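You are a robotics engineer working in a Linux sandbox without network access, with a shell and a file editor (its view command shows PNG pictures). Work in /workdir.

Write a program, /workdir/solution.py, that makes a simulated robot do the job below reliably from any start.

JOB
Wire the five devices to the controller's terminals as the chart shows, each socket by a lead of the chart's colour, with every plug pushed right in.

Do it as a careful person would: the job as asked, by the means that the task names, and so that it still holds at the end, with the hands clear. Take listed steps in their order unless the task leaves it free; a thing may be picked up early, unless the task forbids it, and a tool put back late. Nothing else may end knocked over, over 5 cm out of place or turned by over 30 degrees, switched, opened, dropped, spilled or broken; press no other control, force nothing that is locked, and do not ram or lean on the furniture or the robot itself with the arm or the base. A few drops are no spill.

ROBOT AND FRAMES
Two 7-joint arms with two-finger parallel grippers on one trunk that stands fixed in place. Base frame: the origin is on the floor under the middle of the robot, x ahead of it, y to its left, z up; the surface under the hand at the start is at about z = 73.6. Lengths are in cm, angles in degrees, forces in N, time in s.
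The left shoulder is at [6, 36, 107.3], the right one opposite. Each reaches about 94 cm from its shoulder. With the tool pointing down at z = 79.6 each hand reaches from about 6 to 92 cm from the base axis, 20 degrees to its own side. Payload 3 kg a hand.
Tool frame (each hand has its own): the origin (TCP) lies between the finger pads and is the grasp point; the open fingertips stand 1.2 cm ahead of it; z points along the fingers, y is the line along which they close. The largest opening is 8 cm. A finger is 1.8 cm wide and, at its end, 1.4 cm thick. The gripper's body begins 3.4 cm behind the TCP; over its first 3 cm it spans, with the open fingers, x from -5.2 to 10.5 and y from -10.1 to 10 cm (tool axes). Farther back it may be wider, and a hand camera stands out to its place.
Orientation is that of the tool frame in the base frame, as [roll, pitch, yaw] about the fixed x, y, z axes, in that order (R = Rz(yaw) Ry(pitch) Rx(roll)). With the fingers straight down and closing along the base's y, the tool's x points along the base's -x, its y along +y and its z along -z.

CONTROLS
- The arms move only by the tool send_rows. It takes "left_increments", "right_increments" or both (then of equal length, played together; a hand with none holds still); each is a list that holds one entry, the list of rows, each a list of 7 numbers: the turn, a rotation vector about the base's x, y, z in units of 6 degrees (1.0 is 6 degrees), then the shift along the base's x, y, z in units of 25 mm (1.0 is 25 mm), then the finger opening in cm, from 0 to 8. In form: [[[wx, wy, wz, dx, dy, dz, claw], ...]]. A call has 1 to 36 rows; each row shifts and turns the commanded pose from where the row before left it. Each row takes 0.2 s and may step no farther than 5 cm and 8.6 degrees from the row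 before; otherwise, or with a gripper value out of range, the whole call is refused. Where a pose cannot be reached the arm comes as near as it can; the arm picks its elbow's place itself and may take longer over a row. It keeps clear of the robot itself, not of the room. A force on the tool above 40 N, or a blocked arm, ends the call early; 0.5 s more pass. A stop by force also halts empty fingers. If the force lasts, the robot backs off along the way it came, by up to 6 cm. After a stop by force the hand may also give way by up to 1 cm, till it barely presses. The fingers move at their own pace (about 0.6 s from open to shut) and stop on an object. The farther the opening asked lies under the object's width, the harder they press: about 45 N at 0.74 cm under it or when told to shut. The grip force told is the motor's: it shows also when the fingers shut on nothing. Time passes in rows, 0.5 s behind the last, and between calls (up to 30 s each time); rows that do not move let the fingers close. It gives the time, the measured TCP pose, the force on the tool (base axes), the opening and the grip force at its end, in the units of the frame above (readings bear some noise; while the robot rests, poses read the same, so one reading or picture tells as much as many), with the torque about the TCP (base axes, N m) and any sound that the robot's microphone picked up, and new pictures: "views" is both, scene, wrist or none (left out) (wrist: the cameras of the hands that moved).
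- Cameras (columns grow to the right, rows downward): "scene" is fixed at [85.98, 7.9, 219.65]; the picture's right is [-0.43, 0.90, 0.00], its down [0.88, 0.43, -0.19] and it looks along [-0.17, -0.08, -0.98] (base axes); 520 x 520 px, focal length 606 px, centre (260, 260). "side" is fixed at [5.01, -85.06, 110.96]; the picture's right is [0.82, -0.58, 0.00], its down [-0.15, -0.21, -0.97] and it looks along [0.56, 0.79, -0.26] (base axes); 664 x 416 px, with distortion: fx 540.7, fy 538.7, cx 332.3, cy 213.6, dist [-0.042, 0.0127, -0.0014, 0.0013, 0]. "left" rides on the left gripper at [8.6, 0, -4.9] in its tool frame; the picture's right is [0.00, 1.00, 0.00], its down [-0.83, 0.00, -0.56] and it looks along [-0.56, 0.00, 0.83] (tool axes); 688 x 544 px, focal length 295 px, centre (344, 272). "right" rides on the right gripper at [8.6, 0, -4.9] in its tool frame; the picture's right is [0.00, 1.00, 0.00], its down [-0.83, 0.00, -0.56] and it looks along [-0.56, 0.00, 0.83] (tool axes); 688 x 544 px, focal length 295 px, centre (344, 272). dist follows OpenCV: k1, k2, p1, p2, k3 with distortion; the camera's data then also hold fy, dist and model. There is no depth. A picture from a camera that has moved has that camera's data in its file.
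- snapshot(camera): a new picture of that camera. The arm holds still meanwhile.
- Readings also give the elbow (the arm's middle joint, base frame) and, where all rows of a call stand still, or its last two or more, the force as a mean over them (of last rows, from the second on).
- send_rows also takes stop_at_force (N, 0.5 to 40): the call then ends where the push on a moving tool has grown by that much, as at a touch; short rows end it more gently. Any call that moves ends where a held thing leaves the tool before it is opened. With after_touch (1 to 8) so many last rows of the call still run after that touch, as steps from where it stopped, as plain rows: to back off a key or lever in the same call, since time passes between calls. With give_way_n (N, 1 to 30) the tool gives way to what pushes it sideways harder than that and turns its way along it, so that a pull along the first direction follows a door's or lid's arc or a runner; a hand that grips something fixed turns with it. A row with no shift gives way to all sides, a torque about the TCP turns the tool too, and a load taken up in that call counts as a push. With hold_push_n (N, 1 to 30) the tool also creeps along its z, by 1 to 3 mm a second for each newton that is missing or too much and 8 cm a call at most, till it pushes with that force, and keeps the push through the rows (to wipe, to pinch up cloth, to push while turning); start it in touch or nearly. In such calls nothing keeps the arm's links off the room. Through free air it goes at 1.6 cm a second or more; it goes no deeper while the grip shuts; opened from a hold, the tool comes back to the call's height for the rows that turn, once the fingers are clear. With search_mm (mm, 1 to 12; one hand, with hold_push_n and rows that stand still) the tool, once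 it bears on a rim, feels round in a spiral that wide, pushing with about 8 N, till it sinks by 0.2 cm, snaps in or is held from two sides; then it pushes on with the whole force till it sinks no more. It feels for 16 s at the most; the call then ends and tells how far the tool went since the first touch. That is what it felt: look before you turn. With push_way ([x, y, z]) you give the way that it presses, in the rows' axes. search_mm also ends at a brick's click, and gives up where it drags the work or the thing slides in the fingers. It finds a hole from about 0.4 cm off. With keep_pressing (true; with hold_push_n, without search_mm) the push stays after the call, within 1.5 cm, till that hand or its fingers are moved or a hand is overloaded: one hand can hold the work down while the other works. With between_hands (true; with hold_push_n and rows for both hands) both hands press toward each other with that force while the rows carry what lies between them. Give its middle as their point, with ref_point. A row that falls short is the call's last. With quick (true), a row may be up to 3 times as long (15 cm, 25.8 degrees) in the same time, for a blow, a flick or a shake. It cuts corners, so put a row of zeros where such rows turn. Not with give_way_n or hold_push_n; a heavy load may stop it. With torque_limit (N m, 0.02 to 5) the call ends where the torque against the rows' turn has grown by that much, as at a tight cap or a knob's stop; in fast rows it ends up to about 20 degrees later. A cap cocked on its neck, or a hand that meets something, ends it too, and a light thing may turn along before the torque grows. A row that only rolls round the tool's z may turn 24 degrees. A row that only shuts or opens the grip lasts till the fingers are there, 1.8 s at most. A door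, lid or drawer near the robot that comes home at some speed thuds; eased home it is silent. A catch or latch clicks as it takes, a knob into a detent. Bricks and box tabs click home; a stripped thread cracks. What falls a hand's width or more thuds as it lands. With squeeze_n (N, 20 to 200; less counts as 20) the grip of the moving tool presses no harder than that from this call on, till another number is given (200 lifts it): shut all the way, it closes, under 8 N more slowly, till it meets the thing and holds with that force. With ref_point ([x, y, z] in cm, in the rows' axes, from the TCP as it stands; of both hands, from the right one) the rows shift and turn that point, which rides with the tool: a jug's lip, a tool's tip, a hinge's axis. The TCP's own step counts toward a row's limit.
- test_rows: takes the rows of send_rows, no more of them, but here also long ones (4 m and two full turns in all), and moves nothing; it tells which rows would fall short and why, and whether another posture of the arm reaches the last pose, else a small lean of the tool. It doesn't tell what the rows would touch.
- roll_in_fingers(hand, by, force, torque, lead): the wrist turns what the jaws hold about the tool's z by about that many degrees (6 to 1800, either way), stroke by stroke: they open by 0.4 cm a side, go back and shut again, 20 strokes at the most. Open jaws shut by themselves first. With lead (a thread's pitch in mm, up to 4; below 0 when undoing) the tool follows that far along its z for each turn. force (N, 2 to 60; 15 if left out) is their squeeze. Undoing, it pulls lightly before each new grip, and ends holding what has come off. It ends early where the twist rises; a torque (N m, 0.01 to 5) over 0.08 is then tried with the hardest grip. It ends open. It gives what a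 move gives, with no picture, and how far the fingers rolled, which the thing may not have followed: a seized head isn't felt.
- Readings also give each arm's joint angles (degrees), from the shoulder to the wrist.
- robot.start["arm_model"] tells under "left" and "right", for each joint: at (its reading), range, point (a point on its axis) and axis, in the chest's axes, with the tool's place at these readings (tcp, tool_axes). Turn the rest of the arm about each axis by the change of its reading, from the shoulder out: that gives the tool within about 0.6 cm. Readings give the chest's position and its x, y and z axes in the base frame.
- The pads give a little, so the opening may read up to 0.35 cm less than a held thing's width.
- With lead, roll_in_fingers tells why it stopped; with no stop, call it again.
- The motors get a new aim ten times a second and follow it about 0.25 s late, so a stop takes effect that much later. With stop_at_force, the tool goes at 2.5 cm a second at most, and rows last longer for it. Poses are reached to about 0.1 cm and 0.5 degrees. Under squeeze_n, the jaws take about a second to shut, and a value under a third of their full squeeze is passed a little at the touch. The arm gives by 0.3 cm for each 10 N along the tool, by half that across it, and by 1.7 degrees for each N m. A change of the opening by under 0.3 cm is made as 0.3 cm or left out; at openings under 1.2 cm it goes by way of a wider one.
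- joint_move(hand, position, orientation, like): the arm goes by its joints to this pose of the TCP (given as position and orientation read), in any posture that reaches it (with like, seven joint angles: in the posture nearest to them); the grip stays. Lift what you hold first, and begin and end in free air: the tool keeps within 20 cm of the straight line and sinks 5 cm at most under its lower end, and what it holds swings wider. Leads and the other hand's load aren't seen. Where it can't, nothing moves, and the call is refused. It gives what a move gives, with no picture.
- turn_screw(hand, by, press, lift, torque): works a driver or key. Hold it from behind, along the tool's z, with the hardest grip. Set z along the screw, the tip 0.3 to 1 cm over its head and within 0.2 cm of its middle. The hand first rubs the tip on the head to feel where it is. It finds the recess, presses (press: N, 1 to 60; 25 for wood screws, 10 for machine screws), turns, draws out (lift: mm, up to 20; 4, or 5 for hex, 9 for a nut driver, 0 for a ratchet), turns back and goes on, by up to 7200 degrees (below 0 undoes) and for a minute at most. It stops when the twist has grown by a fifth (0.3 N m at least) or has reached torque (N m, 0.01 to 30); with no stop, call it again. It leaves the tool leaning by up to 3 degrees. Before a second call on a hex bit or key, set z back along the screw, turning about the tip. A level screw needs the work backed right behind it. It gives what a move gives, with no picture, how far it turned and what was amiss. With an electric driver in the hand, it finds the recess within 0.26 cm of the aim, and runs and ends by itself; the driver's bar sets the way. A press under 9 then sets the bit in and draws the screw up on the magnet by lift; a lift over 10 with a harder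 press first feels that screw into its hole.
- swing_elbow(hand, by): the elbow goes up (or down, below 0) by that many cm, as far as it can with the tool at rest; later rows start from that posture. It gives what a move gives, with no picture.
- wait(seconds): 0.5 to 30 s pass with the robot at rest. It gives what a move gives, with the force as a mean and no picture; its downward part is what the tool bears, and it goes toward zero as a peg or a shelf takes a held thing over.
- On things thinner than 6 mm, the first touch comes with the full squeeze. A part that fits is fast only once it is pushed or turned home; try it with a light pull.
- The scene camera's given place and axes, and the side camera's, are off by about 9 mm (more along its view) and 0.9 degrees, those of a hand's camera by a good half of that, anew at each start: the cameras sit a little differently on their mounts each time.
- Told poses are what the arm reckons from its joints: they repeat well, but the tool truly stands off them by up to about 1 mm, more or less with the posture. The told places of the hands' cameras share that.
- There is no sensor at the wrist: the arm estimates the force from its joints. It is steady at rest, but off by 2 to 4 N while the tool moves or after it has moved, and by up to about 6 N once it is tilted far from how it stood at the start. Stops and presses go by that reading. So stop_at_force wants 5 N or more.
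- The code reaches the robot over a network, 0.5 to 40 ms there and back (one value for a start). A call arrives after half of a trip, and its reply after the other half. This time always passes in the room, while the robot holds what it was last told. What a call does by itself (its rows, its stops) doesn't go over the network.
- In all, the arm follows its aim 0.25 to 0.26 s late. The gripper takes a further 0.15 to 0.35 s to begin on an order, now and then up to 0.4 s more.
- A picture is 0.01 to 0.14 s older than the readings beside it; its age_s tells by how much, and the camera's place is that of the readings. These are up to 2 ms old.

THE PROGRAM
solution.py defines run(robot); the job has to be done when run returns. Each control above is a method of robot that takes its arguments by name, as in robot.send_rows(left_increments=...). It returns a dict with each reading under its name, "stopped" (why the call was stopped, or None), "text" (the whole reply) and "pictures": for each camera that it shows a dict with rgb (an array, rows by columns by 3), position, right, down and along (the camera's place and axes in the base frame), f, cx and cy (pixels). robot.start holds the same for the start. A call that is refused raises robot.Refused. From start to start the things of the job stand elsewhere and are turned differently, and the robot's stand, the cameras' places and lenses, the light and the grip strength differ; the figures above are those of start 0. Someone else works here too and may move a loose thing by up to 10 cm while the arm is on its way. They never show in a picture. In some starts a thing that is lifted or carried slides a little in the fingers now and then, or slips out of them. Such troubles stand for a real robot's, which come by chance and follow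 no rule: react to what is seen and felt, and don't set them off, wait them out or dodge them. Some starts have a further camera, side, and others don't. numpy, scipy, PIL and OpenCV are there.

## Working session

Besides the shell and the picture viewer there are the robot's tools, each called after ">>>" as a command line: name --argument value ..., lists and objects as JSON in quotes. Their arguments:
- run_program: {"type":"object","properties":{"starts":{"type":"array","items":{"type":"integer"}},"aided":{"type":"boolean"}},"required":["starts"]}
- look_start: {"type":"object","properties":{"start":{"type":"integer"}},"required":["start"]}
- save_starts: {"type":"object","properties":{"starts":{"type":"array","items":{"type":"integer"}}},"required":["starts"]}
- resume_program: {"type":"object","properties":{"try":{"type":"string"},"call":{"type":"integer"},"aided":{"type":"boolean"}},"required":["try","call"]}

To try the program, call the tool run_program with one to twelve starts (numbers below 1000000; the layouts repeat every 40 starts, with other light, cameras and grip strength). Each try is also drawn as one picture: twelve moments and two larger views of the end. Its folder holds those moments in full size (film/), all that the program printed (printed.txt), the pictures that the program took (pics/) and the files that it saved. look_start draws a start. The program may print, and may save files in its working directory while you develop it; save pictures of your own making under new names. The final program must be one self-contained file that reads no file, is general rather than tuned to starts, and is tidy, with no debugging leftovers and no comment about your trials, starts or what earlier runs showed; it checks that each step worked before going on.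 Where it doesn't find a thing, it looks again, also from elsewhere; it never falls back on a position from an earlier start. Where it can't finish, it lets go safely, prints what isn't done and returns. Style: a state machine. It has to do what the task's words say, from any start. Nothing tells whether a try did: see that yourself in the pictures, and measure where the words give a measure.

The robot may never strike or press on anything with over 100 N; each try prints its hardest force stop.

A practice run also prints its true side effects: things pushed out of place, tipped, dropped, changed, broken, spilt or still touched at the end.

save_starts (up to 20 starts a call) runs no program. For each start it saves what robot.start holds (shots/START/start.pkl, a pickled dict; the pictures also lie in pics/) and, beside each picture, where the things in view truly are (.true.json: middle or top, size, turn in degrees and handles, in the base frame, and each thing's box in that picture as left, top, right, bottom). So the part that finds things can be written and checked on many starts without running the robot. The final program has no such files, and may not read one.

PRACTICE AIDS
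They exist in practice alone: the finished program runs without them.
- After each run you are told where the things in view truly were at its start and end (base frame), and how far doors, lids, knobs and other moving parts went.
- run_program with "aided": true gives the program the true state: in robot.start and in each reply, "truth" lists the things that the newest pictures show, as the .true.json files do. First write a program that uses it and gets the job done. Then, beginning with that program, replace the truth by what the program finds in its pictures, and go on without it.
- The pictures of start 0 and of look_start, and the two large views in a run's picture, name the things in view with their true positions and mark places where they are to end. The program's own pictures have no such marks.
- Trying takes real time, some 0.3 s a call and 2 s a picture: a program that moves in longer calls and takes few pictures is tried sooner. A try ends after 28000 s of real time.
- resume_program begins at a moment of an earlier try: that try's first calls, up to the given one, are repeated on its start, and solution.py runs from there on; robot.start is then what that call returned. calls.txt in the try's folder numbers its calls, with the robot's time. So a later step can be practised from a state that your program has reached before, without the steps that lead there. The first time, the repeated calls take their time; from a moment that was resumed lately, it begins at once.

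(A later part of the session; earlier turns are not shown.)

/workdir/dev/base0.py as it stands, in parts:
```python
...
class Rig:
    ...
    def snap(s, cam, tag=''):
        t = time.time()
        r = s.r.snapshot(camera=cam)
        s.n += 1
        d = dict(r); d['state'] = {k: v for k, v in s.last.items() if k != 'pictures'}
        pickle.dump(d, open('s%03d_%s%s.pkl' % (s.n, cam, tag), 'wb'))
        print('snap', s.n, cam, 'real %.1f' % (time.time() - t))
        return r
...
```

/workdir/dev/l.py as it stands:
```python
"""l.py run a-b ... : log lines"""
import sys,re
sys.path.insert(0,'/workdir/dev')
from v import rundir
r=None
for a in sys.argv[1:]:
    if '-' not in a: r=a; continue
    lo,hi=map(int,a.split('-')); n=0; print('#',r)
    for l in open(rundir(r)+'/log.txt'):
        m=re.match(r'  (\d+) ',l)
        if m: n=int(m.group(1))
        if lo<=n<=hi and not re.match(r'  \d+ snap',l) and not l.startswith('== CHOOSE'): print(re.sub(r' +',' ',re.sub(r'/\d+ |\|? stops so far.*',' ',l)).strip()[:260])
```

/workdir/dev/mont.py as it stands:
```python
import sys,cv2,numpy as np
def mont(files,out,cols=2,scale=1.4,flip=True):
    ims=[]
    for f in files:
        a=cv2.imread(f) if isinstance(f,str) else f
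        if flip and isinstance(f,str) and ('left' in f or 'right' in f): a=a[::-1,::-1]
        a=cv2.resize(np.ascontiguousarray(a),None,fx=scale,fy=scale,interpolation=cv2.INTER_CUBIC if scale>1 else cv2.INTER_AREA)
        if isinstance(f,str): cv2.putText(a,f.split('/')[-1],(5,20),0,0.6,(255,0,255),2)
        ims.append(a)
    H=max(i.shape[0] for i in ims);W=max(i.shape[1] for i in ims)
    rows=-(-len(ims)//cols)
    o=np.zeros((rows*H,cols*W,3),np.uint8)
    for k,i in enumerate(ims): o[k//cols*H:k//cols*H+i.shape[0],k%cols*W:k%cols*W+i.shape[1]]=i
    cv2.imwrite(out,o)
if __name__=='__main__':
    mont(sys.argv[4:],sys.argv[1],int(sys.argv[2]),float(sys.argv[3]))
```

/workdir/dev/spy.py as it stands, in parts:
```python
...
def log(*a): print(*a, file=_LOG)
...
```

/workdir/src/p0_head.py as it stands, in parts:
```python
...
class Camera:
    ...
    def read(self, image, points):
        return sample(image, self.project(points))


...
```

View /workdir/tmp/m.png

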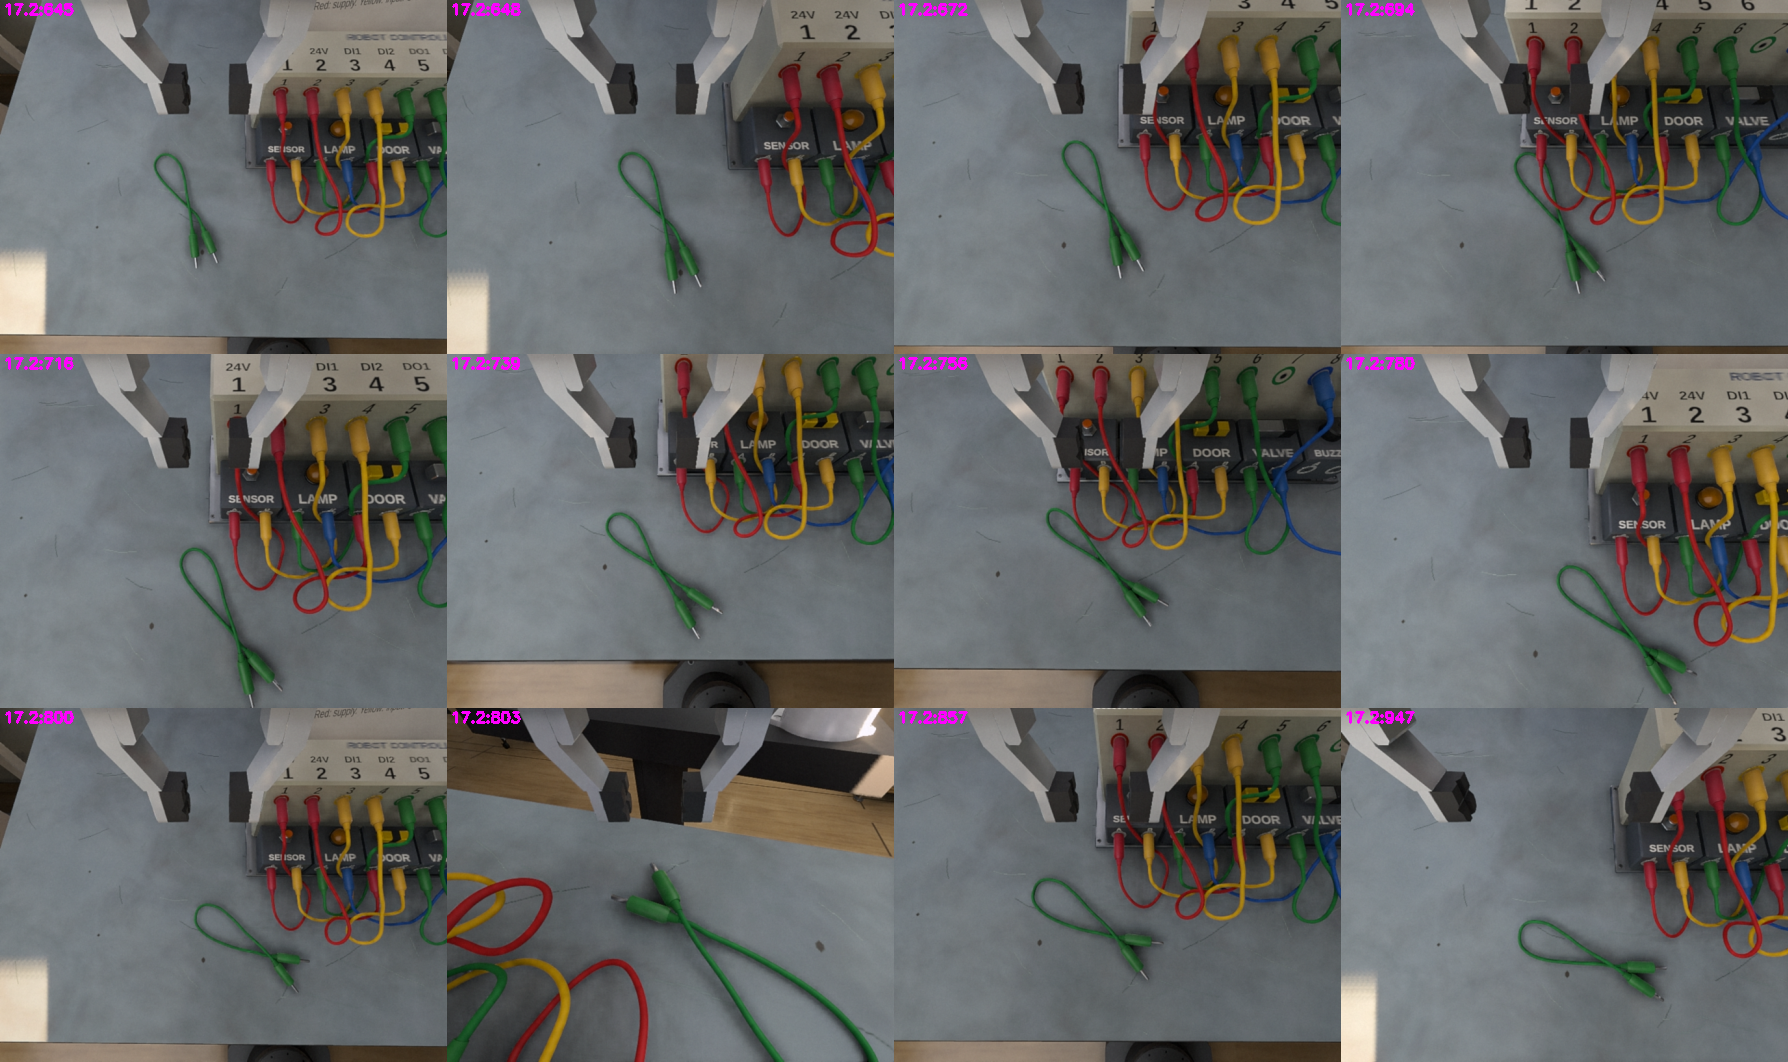

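```bash
cd /workdir && python3 dev/v.py 17.2 4 0.65 284 292 381 389 412 414 424 427 17.4:97 104 128 131 && python3 dev/l.py 17.2 289-325 | cut -c1-200; python3 dev/l.py 17.2 386-423 | cut -c1-200
```

```text
# 17.2
289 512.6 l[-10.85 -4.47 35.94] y13 t0.3 F[1 0 0] w1.14
290 516.3 l[-5.54 1.81 14.92] y0 t14.9 F[1 2 0] w1.14
291 519.2 l[-5.57 1.78 4.09] y0 t15.2 F[1 1 1] w1.14
== ALIGN D4 try 1 off [-0.52 0. 1.06] lean 15.0 skew 0.0
FIT red [-4.76 1.83 3.21] y0.1 p0.3 d [0.02 0.05 0. ] dy0.0 dp0.2 [0.98 0.01] c29
FIT red [-4.78 1.83 3.22] y0.1 p1.0 d [0.01 0.05 0.01] dy0.0 dp0.8 [0.97 0.01] c28
293 520.5 l[-4.7 1.84 4.18] y0 t14.8 F[1 0 1] w1.14
294 521.5 l[-4.24 1.72 4.15] y0 t14.7 F[0 1 0] w1.14
== INSERT D4 try 1 off [-0.55 0.05 1.07] lean 14.9 skew 0.0
295 523.4 l[-3.19 1.84 4.13] y-0 t15.0 F[-5 2 2] w1.14
296 525.5 l[-2.98 1.83 4.15] y-0 t14.9 F[-3 2 -1] w1.14
297 526.3 l[-2.98 1.84 4.14] y-0 t15.1 F[0 1 0] w1.14
== PRESS D4 try 1 short 0.59
298 528.4 l[-2.91 1.85 4.11] y-0 t15.0 F[-6 2 2] w1.14
299 530.5 l[-2.82 1.8 4.13] y-0 t14.8 F[-11 3 0] w1.14
300 532.7 l[-2.65 1.82 4.12] y-0 t14.7 F[-15 2 1] w1.14
301 534.8 l[-2.6 1.81 4.11] y-0 t14.9 F[-21 3 2] w1.14
302 537.0 l[-2.54 1.85 4.16] y-1 t14.7 F[-24 1 1] w1.14
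303 538.9 l[-2.46 1.84 4.13] y-0 t15.0 F[-28 2 2] w1.14
304 540.8 l[-2.41 1.85 4.14] y-0 t14.8 F[-30 1 0] w1.14
305 542.8 l[-2.4 1.83 4.15] y-0 t14.9 F[-30 1 2] w1.14
306 544.7 l[-2.37 1.83 4.15] y-0 t15.0 F[-29 0 0] w1.14
307 546.7 l[-2.31 1.83 4.15] y-0 t15.1 F[-29 0 0] w1.14
308 548.6 l[-2.26 1.81 4.14] y-0 t15.1 F[-31 2 1] w1.14
309 550.5 l[-2.22 1.87 4.15] y-0 t15.1 F[-31 -1 0] w1.14
310 552.5 l[-2.19 1.84 4.17] y-0 t15.1 F[-31 1 0] w1.14
311 554.4 l[-2.18 1.85 4.17] y-0 t15.2 F[-32 0 2] w1.14
312 555.2 l[-2.22 1.83 4.17] y-0 t15.1 F[-4 3 1] w1.14
== PUSH_FROM_BEHIND D4 try 1
313 556.9 l[-2.23 1.83 4.2 ] y-0 t15.3 F[2 1 0] w2.05
314 559.0 l[-5.36 1.79 3.51] y-0 t10.3 F[ 2 -1 1] w2.05
315 560.4 l[-5.36 1.8 3.51] y-0 t10.3 F[ 2 -1 1] w0.49
316 562.5 l[-5.13 1.68 3.52] y-0 t10.2 F[-1 2 0] w0.49
317 564.7 l[-5.11 1.75 3.42] y-0 t10.1 F[-7 2 0] w0.49
318 566.8 l[-5.07 1.74 3.42] y-1 t9.8 F[-14 2 -1] w0.49
319 568.9 l[-4.42 1.8 3.6 ] y-0 t10.0 F[-6 0 0] w0.61
320 571.1 l[-4.39 1.79 3.49] y-1 t10.3 F[-13 -1 1] w0.61
321 573.2 l[-4.37 1.7 3.5 ] y-1 t10.2 F[-18 2 2] w0.61
322 574.8 l[-4.4 1.7 3.54] y-1 t9.8 F[0 2 3] w0.61 STOP the force on the tool passed its limit at 66 N (the readings are from after the stop) heard: snap
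323 575.6 l[-4.4 1.7 3.52] y-1 t9.9 F[2 1 2] w0.61
324 576.9 l[-4.4 1.7 3.52] y-1 t9.9 F[2 0 1] w2.01
325 578.6 l[-5.58 1.69 10.37] y-1 t9.7 F[1 2 0] w2.01
== FIND_END T1 try 1
# 17.2
386 698.3 l[-7.04 -5.11 18.52] y12 t0.0 F[1 0 0] w1.14
387 699.3 l[-4.99 -1.9 14.98] y0 t-0.1 F[2 1 1] w1.14
388 702.2 l[-4.93 -1.89 4.02] y0 t0.0 F[1 0 3] w1.14
== ALIGN D5 try 2 off [-0.13 0. 0.77] lean -0.0 skew 0.0
FIT yellow [-5.35 -1.42 3.26] y0.0 p-0.7 d [-0.54 0.47 0. ] dy0.0 dp-0.7 [0.78 0.57] c834
FIT yellow [-5.73 -1.47 3.39] y0.0 p-8.1 d [-0.92 0.42 0.13] dy0.0 dp-8.1 [0.79 0.64] c733
390 704.1 l[-3.61 -2.26 3.98] y0 t0.6 F[0 0 1] w1.14
391 705.2 l[-3.01 -2.39 3.97] y0 t0.6 F[-1 1 0] w1.14
== INSERT D5 try 2 off [0.41 0.47 0.77] lean 0.7 skew 0.0
392 707.0 l[-2.06 -2.34 4.11] y-0 t0.7 F[-7 1 2] w1.14
393 709.1 l[-1.65 -2.35 4.33] y-0 t1.1 F[-1 -1 3] w1.14
394 709.9 l[-1.71 -2.32 4.39] y-0 t1.0 F[2 1 1] w1.14
== PRESS D5 try 2 short 0.53
395 712.0 l[-1.38 -2.29 4.44] y-0 t1.0 F[0 1 1] w1.14
396 714.1 l[-1.13 -2.39 4.51] y-0 t1.0 F[-2 2 4] w1.14
397 716.3 l[-0.89 -2.24 4.58] y-0 t1.4 F[-2 1 4] w1.14
398 717.0 l[-0.93 -2.23 4.63] y-0 t1.4 F[0 2 0] w1.14
== PUSH_FROM_BEHIND D5 try 2
399 718.4 l[-0.92 -2.19 4.6 ] y-0 t1.6 F[0 1 0] w2.05
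400 721.1 l[-5.41 -2.3 3.62] y0 t0.9 F[3 1 1] w2.05
401 722.2 l[-5.41 -2.3 3.61] y0 t0.9 F[3 1 1] w0.49
402 724.4 l[-5.16 -2.23 3.65] y0 t0.6 F[2 1 0] w0.49
403 726.5 l[-4.83 -2.29 3.56] y0 t0.6 F[2 0 0] w0.49
404 728.7 l[-4.48 -2.29 3.69] y0 t0.6 F[2 2 0] w0.49
405 730.8 l[-4.2 -2.28 3.56] y0 t1.3 F[1 2 0] w0.49
406 732.9 l[-3.86 -2.22 3.66] y0 t0.7 F[2 1 0] w0.49
407 735.1 l[-3.62 -2.26 3.62] y0 t0.7 F[ 2 0 -1] w0.49
408 737.2 l[-3.32 -2.21 3.57] y0 t1.1 F[2 0 1] w0.49
409 738.0 l[-3.32 -2.22 3.6 ] y0 t1.1 F[2 0 1] w0.49
410 739.1 l[-3.32 -2.22 3.6 ] y0 t1.1 F[2 0 1] w1.98
411 740.6 l[-3.47 -2.18 10.59] y0 t1.1 F[ 2 1 -2] w1.98
GAP D5 inf
== UNPLUG D5 try 3
413 743.2 l[-1.75 -1.76 10.53] y0 t-0.2 F[1 1 1] w1.98
GAP D5 inf
415 744.6 l[-1.75 -1.85 5.8 ] y-0 t0.0 F[1 1 0] w1.98
416 745.9 l[-1.77 -1.84 3.93] y-0 t0.1 F[1 1 3] w1.98
417 747.3 l[-1.77 -1.87 3.56] y-0 t0.1 F[2 2 2] w1.98
418 748.0 l[-1.77 -1.87 3.56] y-0 t0.1 F[2 2 3] w1.98
419 749.3 l[-1.78 -1.87 3.57] y-0 t0.1 F[2 2 2] w0.00
420 750.7 l[-1.78 -1.87 3.58] y-0 t0.1 F[2 2 2] w2.01
421 752.2 l[-1.77 -1.9 10.55] y-0 t-0.1 F[2 0 1] w2.01
== CLEAR D5 try 4
422 756.8 l[-9.93 55.94 26.01] y-0 t-0.2 F[2 0 1] w2.01
423 760.5 r[-4.73 -8.88 22.28] y-0 t-21.1 F[ 1 -1 2] w2.01
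```

View /workdir/tmp/m.png

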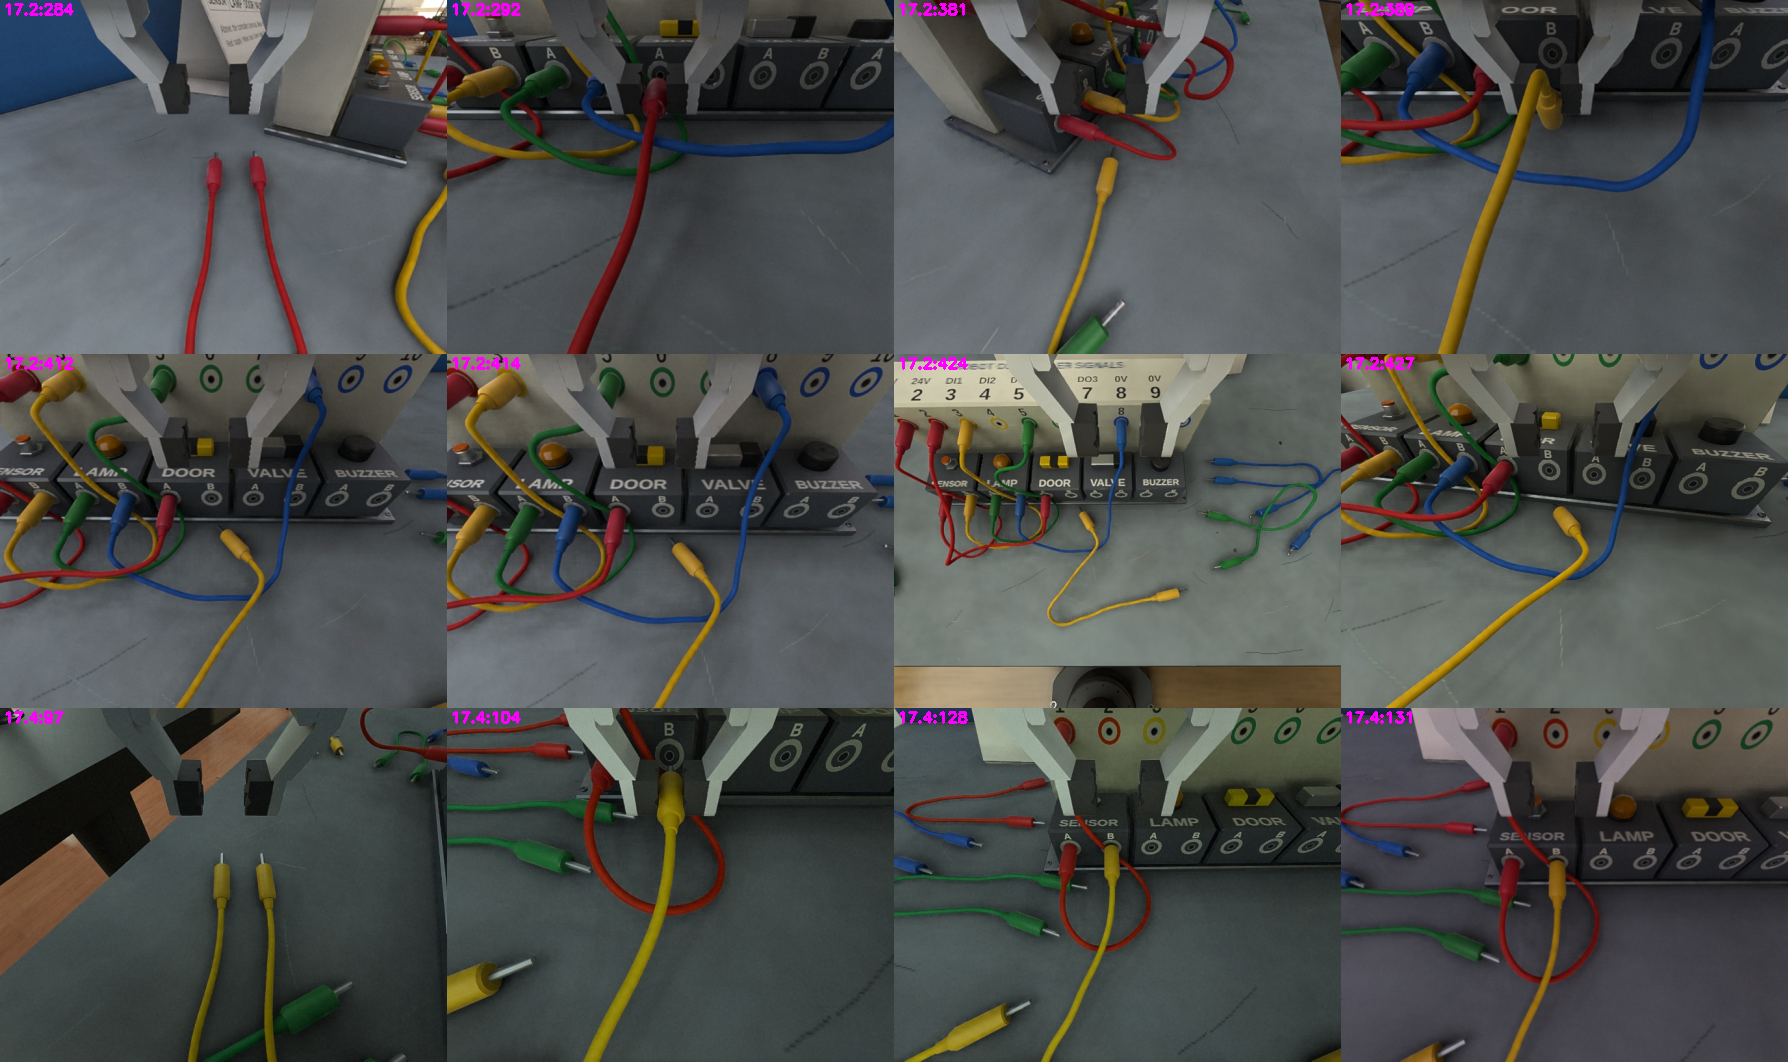

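```bash
cd /workdir && cat > dev/hs.py <<'E'
import re,glob,sys,numpy as np
rows=[]
for d in sorted(sum([glob.glob('/workdir/runs/%03d_*'%int(r)) for r in sys.argv[1:]],[])):
    t=open(d+'/log.txt').read()
    for m in re.finditer(r'== ALIGN (\w+) [^\n]*\n  (\d+) snap[^\n]*\n   FIT ([^\n]*)\n   FIT ([^\n]*)\n',t):
        f=[[float(x) for x in re.findall(r'-?\d+\.?\d*',m[k])] for k in (3,4)]
        nxt=re.search(r'== (\w+)',t[m.end():])[1]
        rows.append((d[-11:],m[1],m[2],f,nxt))
a=np.array([[r[3][0][6],*r[3][0][10:13]] for r in rows]); print(len(a),np.percentile(np.abs(a),[1,5,50,95,99],axis=0).round(2))
for d,s,c,f,n in rows:
    if abs(f[0][6])>0.13 or f[0][10]<0.9 or f[0][11]>0.25 or n!='INSERT': print(d,s,c,n,[ (x[5],x[6],x[9],*x[10:13]) for x in f])
E
python3 dev/hs.py 17; grep -h "GAP [DT]" runs/017_*/log.txt | awk '{print $2,$3}' | python3 -c "
import sys,collections,numpy as np
d=collections.defaultdict(list)
for l in sys.stdin: a,b=l.split(); d[a].append(float(b))
for k in sorted(d): print(k,sorted(d[k]))"
```

```text
234 [[0.0000e+00 8.5000e-01 0.0000e+00 1.2660e+01]
 [0.0000e+00 9.2000e-01 0.0000e+00 1.7000e+01]
 [3.0000e-02 9.9000e-01 1.0000e-02 3.5000e+01]
 [1.1000e-01 1.0000e+00 9.0000e-02 1.3005e+02]
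 [1.4000e-01 1.0000e+00 1.4000e-01 2.3919e+02]]
017_start13 T2 159 INSERT [(-0.09, -0.15, 0.4, 1.0, 0.11, 150.0), (-0.17, -0.15, 2.7, 0.99, 0.11, 178.0)]
017_start13 D2 202 INSERT [(-0.07, -0.15, -0.5, 0.93, 0.0, 51.0), (0.15, -0.15, -2.9, 0.94, 0.01, 42.0)]
017_start13 T1 345 SET_DOWN [(-0.52, -0.09, 0.9, 0.92, 0.08, 269.0), (-0.75, -0.1, 21.7, 0.93, 0.01, 52.0)]
017_start13 T6 643 INSERT [(-0.08, 0.05, -0.2, 0.89, 0.0, 57.0), (0.22, 0.04, -11.7, 0.95, 0.02, 25.0)]
/017_start2 T0 65 SET_DOWN [(-0.12, 0.04, 1.0, 0.93, 0.08, 201.0), (-0.48, 0.03, 25.9, 0.92, 0.0, 55.0)]
/017_start2 D5 389 INSERT [(-0.54, 0.47, -0.7, 0.78, 0.57, 834.0), (-0.92, 0.42, -8.1, 0.79, 0.64, 733.0)]
/017_start2 D8 979 INSERT [(0.04, 0.05, -0.3, 0.88, 0.02, 117.0), (0.01, 0.05, -4.0, 0.91, 0.05, 109.0)]
017_start20 D2 176 INSERT [(0.1, -0.0, -0.1, 0.83, 0.02, 135.0), (0.47, 0.0, -3.2, 0.86, 0.05, 125.0)]
/017_start8 D2 161 INSERT [(0.03, 0.02, -0.1, 0.82, 0.01, 140.0), (0.06, 0.02, -1.0, 0.82, 0.01, 139.0)]
/017_start8 D8 554 INSERT [(0.04, -0.01, 0.1, 0.89, 0.0, 83.0), (0.05, -0.01, 0.4, 0.89, 0.0, 82.0)]
D0 [-0.1, -0.05, -0.04, -0.04, -0.03, -0.02, -0.01, -0.01, -0.01, 0.02, 0.02, 0.04]
D1 [-0.09, -0.02, -0.02, -0.02, -0.0, -0.0, 0.0, 0.0, 0.01, 0.04, 0.21, 0.23]
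D2 [-0.09, -0.05, -0.03, -0.02, 0.01, 0.01, 0.03, 0.06, 0.06, 0.07, 0.08, 0.19]
D3 [-0.05, -0.02, -0.02, -0.02, 0.01, 0.02, 0.02, 0.02, 0.03, 0.03, 0.04, 0.05]
D4 [-0.04, -0.02, -0.02, -0.01, -0.01, -0.0, 0.01, 0.02, 0.05, 0.11]
D5 [-0.05, -0.03, -0.03, -0.02, -0.02, -0.0, 0.02, 0.03, 0.03, 0.05, 0.23, inf, inf]
D6 [-0.01, -0.01, -0.0, 0.0, 0.01, 0.02, 0.02, 0.03, 0.04, 0.04, 0.04, 0.08]
D7 [-0.21, -0.02, -0.01, 0.02, 0.02, 0.02, 0.03, 0.03, 0.05, 0.07, 0.1, 0.11]
D8 [-0.1, -0.05, -0.03, -0.01, -0.01, 0.0, -0.0, 0.0, 0.01, 0.03, 0.04]
D9 [0.0, 0.01, 0.02, 0.03, 0.03, 0.03, 0.13, 0.15, 0.2, 0.25, inf]
T0 [-0.0, 0.01, 0.02, 0.02, 0.02, 0.05, 0.06, 0.08, 0.09, 0.09, 0.09, 0.1]
T1 [-0.05, -0.01, 0.01, 0.04, 0.07, 0.07, 0.09, 0.1, 0.1, 0.11, 0.13]
T2 [-0.07, 0.01, 0.02, 0.02, 0.03, 0.03, 0.06, 0.07, 0.08, 0.08, 0.08, 0.1]
T3 [0.01, 0.04, 0.05, 0.06, 0.07, 0.07, 0.07, 0.08, 0.09, 0.1, 0.1]
T4 [-0.0, 0.01, 0.05, 0.05, 0.06, 0.06, 0.07, 0.09, 0.09, 0.09, 0.11, 0.13]
T5 [-0.0, 0.01, 0.05, 0.06, 0.07, 0.09, 0.09, 0.1, 0.11, 0.12, 0.14, 0.14]
T6 [-0.01, -0.01, 0.07, 0.08, 0.08, 0.09, 0.09, 0.11, 0.12, 0.14, 0.14]
T7 [-0.01, 0.02, 0.08, 0.08, 0.11, 0.11, 0.11, 0.11, 0.12, 0.15, 0.15, 0.18]
T8 [-0.02, -0.0, 0.08, 0.08, 0.1, 0.1, 0.11, 0.13, 0.13, 0.13, 0.14, 0.16]
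T9 [-0.01, 0.1, 0.1, 0.13, 0.13, 0.13, 0.14, 0.15, 0.17]
```

```bash
cd /workdir && python3 dev/l.py 17.4 103-145 | cut -c1-150;  python3 dev/l.py 17.4 653-692 | cut -c1-150
```

```text
# 17.4
103 180.1 r[-4.87 12.33 4.02] y-0 t-0.1 F[1 1 1] w1.08
== ALIGN D1 try 1 off [-0.16 0. 0.85] lean 0.0 skew 0.0
FIT yellow [-4.75 12.43 3.17] y-0.1 p-0.1 d [-0.03 0.11 0. ] dy0.0 dp0.1 [0.99 0.02] c23
FIT yellow [-4.76 12.43 3.17] y-0.1 p0.4 d [-0.04 0.11 -0. ] dy0.0 dp0.5 [0.99 0.02] c23
105 181.6 r[-4.04 12.26 3.98] y-0 t-0.1 F[ 0 1 -1] w1.08
106 182.7 r[-3.49 12.29 4. ] y-0 t-0.1 F[1 1 1] w1.08
== INSERT D1 try 1 off [-0.12 0.11 0.85] lean -0.0 skew 0.0
107 184.4 r[-2.46 12.35 4.03] y0 t-0.1 F[-4 1 2] w1.08
108 186.6 r[-2.37 12.39 4.01] y0 t-0.1 F[-5 1 3] w1.08
109 188.5 r[-2.35 12.38 4.02] y0 t-0.3 F[-6 3 1] w1.08
110 190.4 r[-2.32 12.4 4.01] y0 t-0.1 F[-7 0 0] w1.08
111 191.2 r[-2.32 12.38 4. ] y1 t0.1 F[1 1 0] w1.08
== PRESS D1 try 1 short 0.67
112 193.3 r[-2.28 12.4 4.01] y1 t0.0 F[-4 -1 3] w1.08
113 195.4 r[-2.25 12.37 3.99] y1 t-0.2 F[-11 -1 4] w1.08
114 197.6 r[-2.18 12.39 4. ] y1 t-0.1 F[-17 -4 5] w1.08
115 199.7 r[-2.04 12.37 3.99] y1 t-0.3 F[-17 -1 1] w1.08
116 201.8 r[-1.98 12.38 3.97] y1 t-0.5 F[-25 -2 2] w1.08
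117 203.8 r[-1.86 12.37 3.96] y1 t-0.2 F[-22 -2 1] w1.08
118 205.7 r[-1.74 12.39 3.96] y1 t0.0 F[-26 -1 0] w1.08
119 207.6 r[-1.61 12.35 3.99] y1 t-0.1 F[-26 1 -1] w1.08
120 209.5 r[-1.49 12.37 4. ] y1 t0.0 F[-27 -2 2] w1.08
121 211.5 r[-1.39 12.38 3.98] y1 t0.1 F[-26 1 0] w1.08
122 212.4 r[-1.39 12.38 3.98] y1 t0.1 F[-26 1 0] w1.08
123 213.1 r[-1.38 12.38 3.98] y1 t0.1 F[-26 1 0] w1.08
== PUSH_FROM_BEHIND D1 try 1
124 215.1 r[-1.43 12.37 3.98] y1 t0.2 F[0 1 1] w1.98
125 217.4 r[-3.96 11.99 3.86] y-1 t1.2 F[2 1 0] w1.98
126 218.3 r[-3.96 11.99 3.85] y-1 t1.2 F[2 1 0] w1.98
127 219.9 r[-4.12 11.94 10.81] y-1 t1.0 F[2 1 1] w1.98
GAP D1 0.23
== UNPLUG D1 try 2
129 224.6 r[-10.13 -55.98 25.99] y-0 t-0.1 F[2 2 1] w1.98
130 228.5 l[-1.72 12.33 10.44] y-0 t0.2 F[0 0 1] w1.98
GAP D1 0.21
132 229.8 l[-1.84 12.41 5.65] y-0 t0.0 F[0 1 0] w1.98
133 231.1 l[-1.85 12.38 3.81] y-0 t-0.1 F[-1 0 1] w1.98
134 232.4 l[-1.87 12.38 3.43] y-0 t-0.1 F[-2 0 0] w1.98
135 233.6 l[-1.87 12.38 3.44] y-0 t-0.1 F[-2 0 0] w1.08
136 235.7 l[-1.93 12.39 3.46] y-0 t0.0 F[5 0 0] w1.08
137 237.8 l[-2.26 12.36 3.45] y-0 t0.0 F[ 5 -1 0] w1.08
138 240.0 l[-2.73 12.36 3.46] y-0 t-0.1 F[-1 1 -1] w1.08
139 242.1 l[-3.08 12.36 3.37] y-0 t-0.1 F[ 1 -1 0] w1.08
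140 244.0 l[-3.34 12.35 3.44] y-0 t-0.1 F[0 0 0] w1.08
141 244.8 l[-3.34 12.34 3.44] y-0 t-0.1 F[1 0 0] w1.08
142 252.5 l[-6.87 12.4 17.15] y-0 t-0.1 F[ 0 0 -1] w1.08
143 256.6 l[-6.89 12.38 26.04] y-0 t0.0 F[0 0 0] w1.08
== CARRY D1 try 2 left cost 0.00 [-1.89 12.37 3.45] y0 t0 yellow None
144 261.6 l[-4.95 12.33 14.98] y0 t0.2 F[0 0 0] w1.08
145 264.5 l[-4.96 12.34 3.38] y0 t0.1 F[0 1 0] w1.08
== ALIGN D1 try 2 off [-0.13 0. 0.29] lean -0.1 skew 0.0
# 17.4
653 1185.7 l[ -3.12 -16.03 4.03] y-0 t14.8 F[-7 -1 1] w1.08
654 1187.6 l[ -3.04 -16.02 4.02] y-0 t14.7 F[-7 -2 0] w1.08
655 1188.4 l[ -3.04 -16.02 4.02] y-0 t14.8 F[ 2 -2 -1] w1.08
== PRESS D9 try 1 short 0.64
656 1190.5 l[ -3.02 -16.04 4.03] y-0 t14.6 F[-8 2 1] w1.08
657 1192.6 l[ -2.95 -16.08 4.04] y-0 t14.5 F[-13 3 1] w1.08
658 1194.8 l[ -2.9 -16.03 4.01] y-0 t14.5 F[-15 1 1] w1.08
659 1196.9 l[ -2.47 -16.03 4.04] y-1 t14.4 F[-12 -1 0] w1.08 heard: snap
660 1199.0 l[ -2.48 -16.07 4.03] y-0 t14.7 F[-21 3 1] w1.08
661 1201.1 l[ -2.47 -16.05 4.04] y-0 t14.5 F[-28 4 2] w1.08
662 1201.9 l[ -2.47 -16.03 4.04] y-0 t14.4 F[ 2 -3 0] w1.08
== RELEASE D9 try 1 short 0.08
663 1203.0 l[ -2.56 -15.99 4.04] y-0 t14.4 F[-1 0 0] w1.98
664 1204.5 l[ -4.35 -15.99 10.84] y-0 t14.4 F[ 0 0 -1] w1.98
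GAP D9 inf
== PUSH_FROM_BEHIND D9 try 1
666 1205.6 l[ -4.39 -16.04 10.84] y-0 t14.4 F[ 0 0 -1] w1.98
667 1209.3 l[ -4.64 -15.91 3.53] y-0 t10.2 F[-1 0 0] w1.98
668 1210.7 l[ -4.65 -15.94 3.55] y-0 t10.2 F[-2 -1 1] w0.58
669 1213.3 l[ -4.45 -15.97 3.51] y0 t10.1 F[-3 -2 0] w0.52
670 1215.4 l[ -4.44 -16.05 3.49] y0 t9.9 F[-10 0 -1] w0.52
671 1218.0 l[ -4.26 -16.05 3.51] y-0 t9.9 F[-14 0 0] w0.50
672 1220.2 l[ -4.26 -16.06 3.5 ] y-0 t9.8 F[-19 1 1] w0.52
673 1220.9 l[ -4.25 -15.99 3.51] y-0 t9.8 F[-2 -1 0] w0.52
674 1222.2 l[ -4.26 -15.99 3.51] y-0 t9.8 F[-1 -1 0] w2.02
675 1223.8 l[ -5.51 -16.05 10.44] y-0 t9.7 F[-1 0 -1] w2.02
== FIND_END T9 try 1
676 1228.9 l[-10.01 55.97 26. ] y0 t-0.2 F[-1 0 0] w2.02
677 1231.6 l[-9.98 55.99 26.05] y0 t-0.1 F[-1 0 0] w2.02 JOINT [-87 -21 70 136 25 55 -37] [-16 -7 1 137 0 50 -18]
678 1232.6 l[-9.99 55.98 26.02] y0 t-0.1 F[-1 0 0] w2.02
679 1235.7 r[ -4.64 -22.87 22.37] y-0 t-21.1 F[2 3 1] w1.98
681 1238.2 r[ -4.75 -31.95 22.36] y0 t-21.1 F[2 2 1] w1.98
== UNPLUG D9 try 2
683 1241.3 r[ -1.68 -15.9 10.45] y-0 t0.2 F[1 1 2] w1.98
GAP D9 0.03
685 1242.6 r[ -1.71 -15.87 5.71] y-0 t0.2 F[2 3 2] w1.98
686 1243.9 r[ -1.69 -15.99 3.78] y0 t0.1 F[2 0 3] w1.96
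687 1245.2 r[ -1.67 -15.97 3.44] y0 t0.1 F[2 2 3] w1.98
688 1246.6 r[ -1.67 -15.98 3.4 ] y0 t0.2 F[1 1 3] w1.08
689 1248.7 r[ -1.69 -15.99 3.44] y0 t-0.1 F[10 1 0] w1.08
690 1250.8 r[ -1.85 -15.99 3.47] y0 t0.3 F[13 2 0] w1.08
691 1253.0 r[ -2.01 -15.97 3.5 ] y0 t0.4 F[18 -1 1] w1.08
692 1255.1 r[ -2.89 -15.99 3.5 ] y0 t0.1 F[0 1 4] w1.08 heard: pop
```

```bash
cd /workdir && python3 dev/l.py 17.3 108-145 | cut -c1-130;  python3 dev/l.py 17.3 357-390 | cut -c1-130; python3 dev/l.py 17.20 106-140 | cut -c1-130; grep -h GAPS runs/017_start3/log.txt runs/017_start2/log.txt runs/017_start7/log.txt runs/017_start20/log.txt | python3 -c "
import sys
inf=9
for l in sys.stdin:
    d=eval(l.split('GAPS')[1]); print({k:v for k,v in d.items() if min(v)>0.1})"
```

```text
# 17.3
FIT yellow [-4.93 13.31 3.15] y-0.3 p-0.2 d [0.03 0.01 0. ] dy0.0 dp0.2 [0.99 0.03] c22
FIT yellow [-4.94 13.31 3.15] y-0.3 p0.6 d [0.02 0.01 0. ] dy0.0 dp1.0 [0.99 0.02] c22
109 181.6 l[-4.23 13.28 4.47] y0 t0.0 F[1 0 1] w1.18
110 182.7 l[-3.6 13.29 4.47] y0 t0.5 F[1 0 2] w1.18
== INSERT D1 try 2 off [-0.14 0.01 1.02] lean 0.1 skew 0.0
111 184.4 l[-2.64 13.28 4.39] y-0 t-0.2 F[-4 -1 2] w1.18
112 186.5 l[-2.38 13.28 4.41] y-0 t-0.2 F[-6 -1 3] w1.18
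113 187.2 l[-2.38 13.29 4.41] y-0 t-0.2 F[ 0 -1 1] w1.18
== PRESS D1 try 2 short 0.60
114 189.3 l[-2.34 13.28 4.38] y-0 t-0.4 F[-5 0 3] w1.18
115 191.4 l[-2.25 13.25 4.35] y-0 t-0.8 F[-12 0 3] w1.18
116 193.5 l[-2.12 13.25 4.34] y-0 t-0.7 F[-17 0 2] w1.18
117 195.6 l[-2.01 13.27 4.33] y-0 t-0.7 F[-20 1 0] w1.18
118 197.7 l[-1.86 13.26 4.33] y0 t-0.6 F[-26 2 3] w1.18
119 199.8 l[-1.67 13.27 4.39] y-0 t-0.6 F[-25 0 -1] w1.18
120 201.7 l[-1.52 13.26 4.4 ] y-0 t-0.4 F[-24 -1 -1] w1.18
121 202.4 l[-1.52 13.25 4.39] y-0 t-0.2 F[-1 0 2] w1.18
== PUSH_FROM_BEHIND D1 try 2
122 204.0 l[-1.55 13.26 4.35] y-0 t-0.5 F[ 0 -1 1] w1.98
123 206.5 l[-5.42 13.32 3.67] y-0 t0.0 F[ 1 -1 1] w1.98
124 207.8 l[-5.55 13.31 3.68] y0 t0.0 F[1 0 1] w0.53
125 209.9 l[-5.22 13.32 3.72] y0 t-0.1 F[ 0 -2 0] w0.53
126 212.0 l[-5.18 13.19 3.59] y-0 t-0.1 F[-8 0 1] w0.53
127 214.1 l[-5.14 13.19 3.61] y-0 t-0.4 F[-15 0 1] w0.53
128 216.2 l[-5.13 13.19 3.58] y-0 t-0.6 F[-23 -2 3] w0.56
129 218.8 l[-4.39 13.28 3.79] y0 t0.1 F[-9 -1 1] w0.65
130 220.9 l[-4.38 13.24 3.7 ] y0 t-0.1 F[-17 -2 3] w0.65
131 223.0 l[-4.36 13.23 3.75] y0 t-0.3 F[-22 -3 2] w0.65
132 225.1 l[-4.32 13.14 3.76] y0 t-0.4 F[-31 -3 6] w0.65 heard: snap
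133 227.0 l[-4.32 13.16 3.78] y0 t-0.2 F[-31 -2 3] w0.65
134 227.7 l[-4.35 13.17 3.77] y0 t-0.3 F[-3 -1 3] w0.65
135 229.5 l[-4.36 13.17 3.77] y0 t-0.2 F[ 1 -1 2] w1.95
136 231.0 l[-4.25 13.12 10.8 ] y0 t-0.1 F[ 2 -1 2] w1.95
== FIND_END T2 try 1
137 233.1 l[-4.61 6.31 22.4 ] y-0 t-20.8 F[ 1 -1 3] w1.95
138 237.4 l[-4.6 6.25 22.42] y-0 t-20.7 F[ 1 -3 3] w1.95 JOINT [-110 -27 125 109 30 78 8] [ 17 17 4 110 8 72 23]
139 238.3 l[-4.6 6.25 22.44] y-0 t-20.7 F[ 1 -3 3] w1.95
== GRASP T2 try 1 left cost 0.23 [-15.28 -2.57 1.37] y-65 t-0 yellow None
142 243.1 l[-15.26 -2.58 8.44] y-65 t-0.2 F[ 1 -2 1] w2.76
FIT yellow [-15.2 -2.7 0.69] y-65.4 p-1.1 d [-0. 0.02 0.05] dy-0.1 dp-1.0 [0.98 0. 0.99 0. ] c4
144 244.6 l[-15.22 -2.59 3.51] y-65 t-0.2 F[ 2 -2 1] w2.76
145 245.9 l[-15.28 -2.54 1.68] y-65 t-0.4 F[ 0 -1 2] w2.76
# 17.3
FIT yellow [-4.79 -1.96 3.28] y0.0 p0.8 d [0.05 0.03 0. ] dy0.0 dp0.4 [1. 0.06] c50
FIT yellow [-4.82 -1.97 3.29] y0.0 p3.2 d [0.01 0.03 0.01] dy0.0 dp2.8 [0.99 0.04] c45
358 620.2 r[-4.22 -1.87 4.1 ] y0 t-0.6 F[-1 1 2] w1.21
359 621.3 r[-3.63 -1.94 4.1 ] y0 t-0.6 F[-3 1 0] w1.21
== INSERT D5 try 1 off [-0.18 0.03 0.74] lean -0.4 skew 0.0
360 623.0 r[-2.68 -1.94 4.09] y0 t-0.4 F[-6 1 -3] w1.21
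361 625.1 r[-2.37 -1.92 4.07] y-0 t-0.2 F[-7 -1 -2] w1.21
362 625.9 r[-2.37 -1.92 4.06] y0 t-0.2 F[-3 0 -3] w1.21
== PRESS D5 try 1 short 0.56
363 628.0 r[-2.32 -1.92 4.09] y-0 t-0.2 F[-8 -2 0] w1.21
364 630.0 r[-2.21 -1.92 4.07] y0 t-0.4 F[-12 -1 2] w1.21
365 632.1 r[-2.09 -1.92 4.06] y0 t-0.6 F[-19 -3 4] w1.21
366 634.3 r[-2.02 -1.92 4.05] y0 t-0.4 F[-23 -2 3] w1.21
367 636.2 r[-1.89 -1.94 4.06] y0 t-0.5 F[-24 0 1] w1.21 heard: snap
368 638.1 r[-1.77 -1.9 4.02] y-0 t-0.4 F[-27 -1 2] w1.21
369 640.0 r[-1.69 -1.91 4.01] y0 t-0.4 F[-26 -1 0] w1.21
370 641.9 r[-1.65 -1.92 4.01] y0 t-0.5 F[-30 -2 1] w1.21
371 643.8 r[-1.58 -1.94 4.02] y0 t-0.1 F[-29 2 -1] w1.21
372 645.7 r[-1.49 -1.91 4.01] y0 t-0.2 F[-28 0 -1] w1.21
373 646.4 r[-1.54 -1.92 4. ] y0 t0.0 F[-5 1 0] w1.21
== RELEASE D5 try 1 short -0.28
374 647.7 r[-1.54 -1.92 4.01] y-0 t0.0 F[-3 1 0] w2.01
375 649.2 r[-1.48 -1.98 11.03] y0 t0.0 F[-2 2 -1] w2.01
GAP D5 0.23
== PUSH_FROM_BEHIND D5 try 1
377 650.2 r[-1.49 -1.95 11.01] y0 t0.0 F[-2 2 -1] w2.01
378 654.3 r[-4.96 -1.92 3.7 ] y0 t-0.1 F[-2 0 1] w2.01
379 655.9 r[-4.97 -1.94 3.7 ] y0 t-0.1 F[-2 -1 1] w0.62
380 658.0 r[-4.8 -1.94 3.72] y0 t-0.2 F[-7 -1 -1] w0.56
381 660.1 r[-4.76 -1.93 3.6 ] y0 t-0.4 F[-14 -1 2] w0.56
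382 662.2 r[-4.69 -1.89 3.62] y0 t-0.5 F[-17 -1 0] w0.56
383 664.3 r[-4.63 -1.88 3.6 ] y0 t-0.3 F[-25 -2 2] w0.56
384 666.2 r[-4.55 -1.9 3.66] y0 t-0.4 F[-26 2 2] w0.59
385 668.1 r[-4.48 -1.86 3.65] y0 t-0.2 F[-28 0 1] w0.62
386 670.0 r[-4.37 -1.86 3.7 ] y0 t-0.2 F[-28 0 3] w0.62
387 671.9 r[-4.32 -1.88 3.75] y0 t-0.2 F[-28 2 0] w0.65
388 673.8 r[-4.31 -1.85 3.75] y0 t-0.2 F[-31 1 1] w0.65
389 674.5 r[-4.48 -1.85 3.75] y0 t-0.2 F[-8 0 0] w0.65
390 676.1 r[-4.47 -1.86 3.75] y0 t-0.1 F[-1 1 -1] w2.05
# 17.20
FIT yellow [-5.08 12.68 3.28] y0.3 p0.8 d [-0.24 0.05 -0. ] dy0.0 dp0.9 [0.99 0.22] c258
FIT yellow [-5.19 12.68 3.25] y0.3 p8.0 d [-0.35 0.04 -0.03] dy0.0 dp8.1 [0.97 0.14] c234
107 193.0 l[-3.83 12.74 4.08] y0 t-0.6 F[-1 -2 0] w1.09
108 194.1 l[-3.22 12.69 4.04] y-0 t-1.1 F[-1 -2 0] w1.09
== INSERT D1 try 2 off [0.16 0.05 0.82] lean -0.9 skew 0.0
109 195.5 l[-3.15 12.72 4.01] y-0 t-1.0 F[-1 -2 0] w1.09 STOP asked
110 200.7 l[-1.99 12.95 4.16] y1 t-1.3 F[-1 -3 1] w1.09 STOP it sank and bears again, or is held from two sides the left tool went
== PRESS D1 try 2 short 0.59
111 202.8 l[-1.96 12.94 4.15] y1 t-1.4 F[-10 0 4] w1.09
112 205.0 l[-1.82 12.94 4.16] y1 t-1.7 F[-12 -1 2] w1.09
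113 207.1 l[-1.77 12.94 4.14] y1 t-2.0 F[-19 1 2] w1.09
114 209.2 l[-1.73 12.94 4.12] y1 t-2.0 F[-25 -2 2] w1.09
115 211.2 l[-1.62 12.95 4.14] y1 t-1.6 F[-26 2 2] w1.09
116 213.1 l[-1.48 12.95 4.16] y0 t-1.3 F[-26 1 0] w1.09
117 215.0 l[-1.4 12.97 4.15] y0 t-1.4 F[-27 -1 0] w1.09
118 216.9 l[-1.27 12.94 4.14] y1 t-1.4 F[-27 0 0] w1.09
119 218.8 l[-1.2 12.95 4.15] y1 t-1.4 F[-30 0 0] w1.09
120 220.8 l[-1.19 12.94 4.15] y1 t-1.3 F[-30 1 0] w1.09
121 222.7 l[-1.17 12.95 4.14] y1 t-1.3 F[-31 1 0] w1.09
122 224.6 l[-1.18 12.95 4.14] y1 t-1.2 F[-34 1 1] w1.09
123 225.4 l[-1.26 12.95 4.16] y1 t-1.1 F[ 0 -2 1] w1.09
== PUSH_FROM_BEHIND D1 try 2
124 226.5 l[-1.28 12.97 4.16] y1 t-1.0 F[-1 -2 0] w1.99
125 229.0 l[-5.37 12.78 3.49] y-0 t-0.3 F[ 0 -2 0] w1.99
126 230.3 l[-5.37 12.78 3.49] y-0 t-0.4 F[ 0 -2 0] w0.61
127 232.5 l[-5.07 12.73 3.55] y-0 t-0.3 F[ 0 -2 1] w0.61
128 234.6 l[-5.07 12.69 3.47] y-0 t-0.6 F[-8 1 1] w0.63
129 236.7 l[-4.98 12.72 3.4 ] y-0 t-0.5 F[-14 0 2] w0.63
130 238.8 l[-4.94 12.71 3.45] y-0 t-0.7 F[-19 0 1] w0.63 heard: snap
131 241.0 l[-4.9 12.78 3.44] y-0 t-0.9 F[-29 -1 3] w0.61
132 242.9 l[-4.89 12.77 3.47] y-0 t-1.1 F[-31 -1 4] w0.61
133 243.6 l[-5.1 12.74 3.51] y-0 t-1.0 F[-5 -1 1] w0.61
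134 245.4 l[-5.11 12.75 3.51] y-0 t-0.9 F[ 1 -2 0] w2.02
135 246.9 l[-4.83 12.72 10.44] y-0 t-0.9 F[-1 -3 0] w2.02
== FIND_END T2 try 1
136 249.0 l[-4.59 5.75 22.33] y0 t-21.1 F[ 0 -2 0] w2.02
137 252.8 l[-4.62 5.7 22.34] y0 t-21.1 F[ 0 -1 1] w2.02 JOINT [-110 -20 114 122 25 73 4] [ -6 9 13 123 6 69 19]
138 253.7 l[-4.62 5.71 22.35] y0 t-21.1 F[ 0 -1 1] w2.02
140 256.9 l[-4.71 -3.21 22.32] y-0 t-20.8 F[ 0 -3 0] w2.02
{'D5': [0.33, 0.33, 0.33, 0.31], 'D1': [0.24, 0.22, 0.22, 0.22]}
{'D4': [0.29, 0.27, 0.3, 0.26]}
{'D4': [0.29, 0.26, 0.31, 0.26]}
{'D9': [0.22, 9, 0.21, 0.23]}
{'D1': [0.3, 9, 0.28, 0.24]}
{'D1': [0.28, 9, 0.28, 0.25]}
{}
```

```bash
cd /workdir && python3 dev/v.py 17.3 4 2.2 crop=244,20,444,220 108 357 17.2:292 17.20:106 crop=244,140,444,340 17.3:376 17.4:128 17.4:665 17.1:629 && cp tmp/m.png tmp/m1.png && python3 dev/v.py 17.3 3 1.5 crop=140,190,540,400 665 670 17.2:1025 17.20:719 17.7:746 17.13:736
```

```text
(no output)
```

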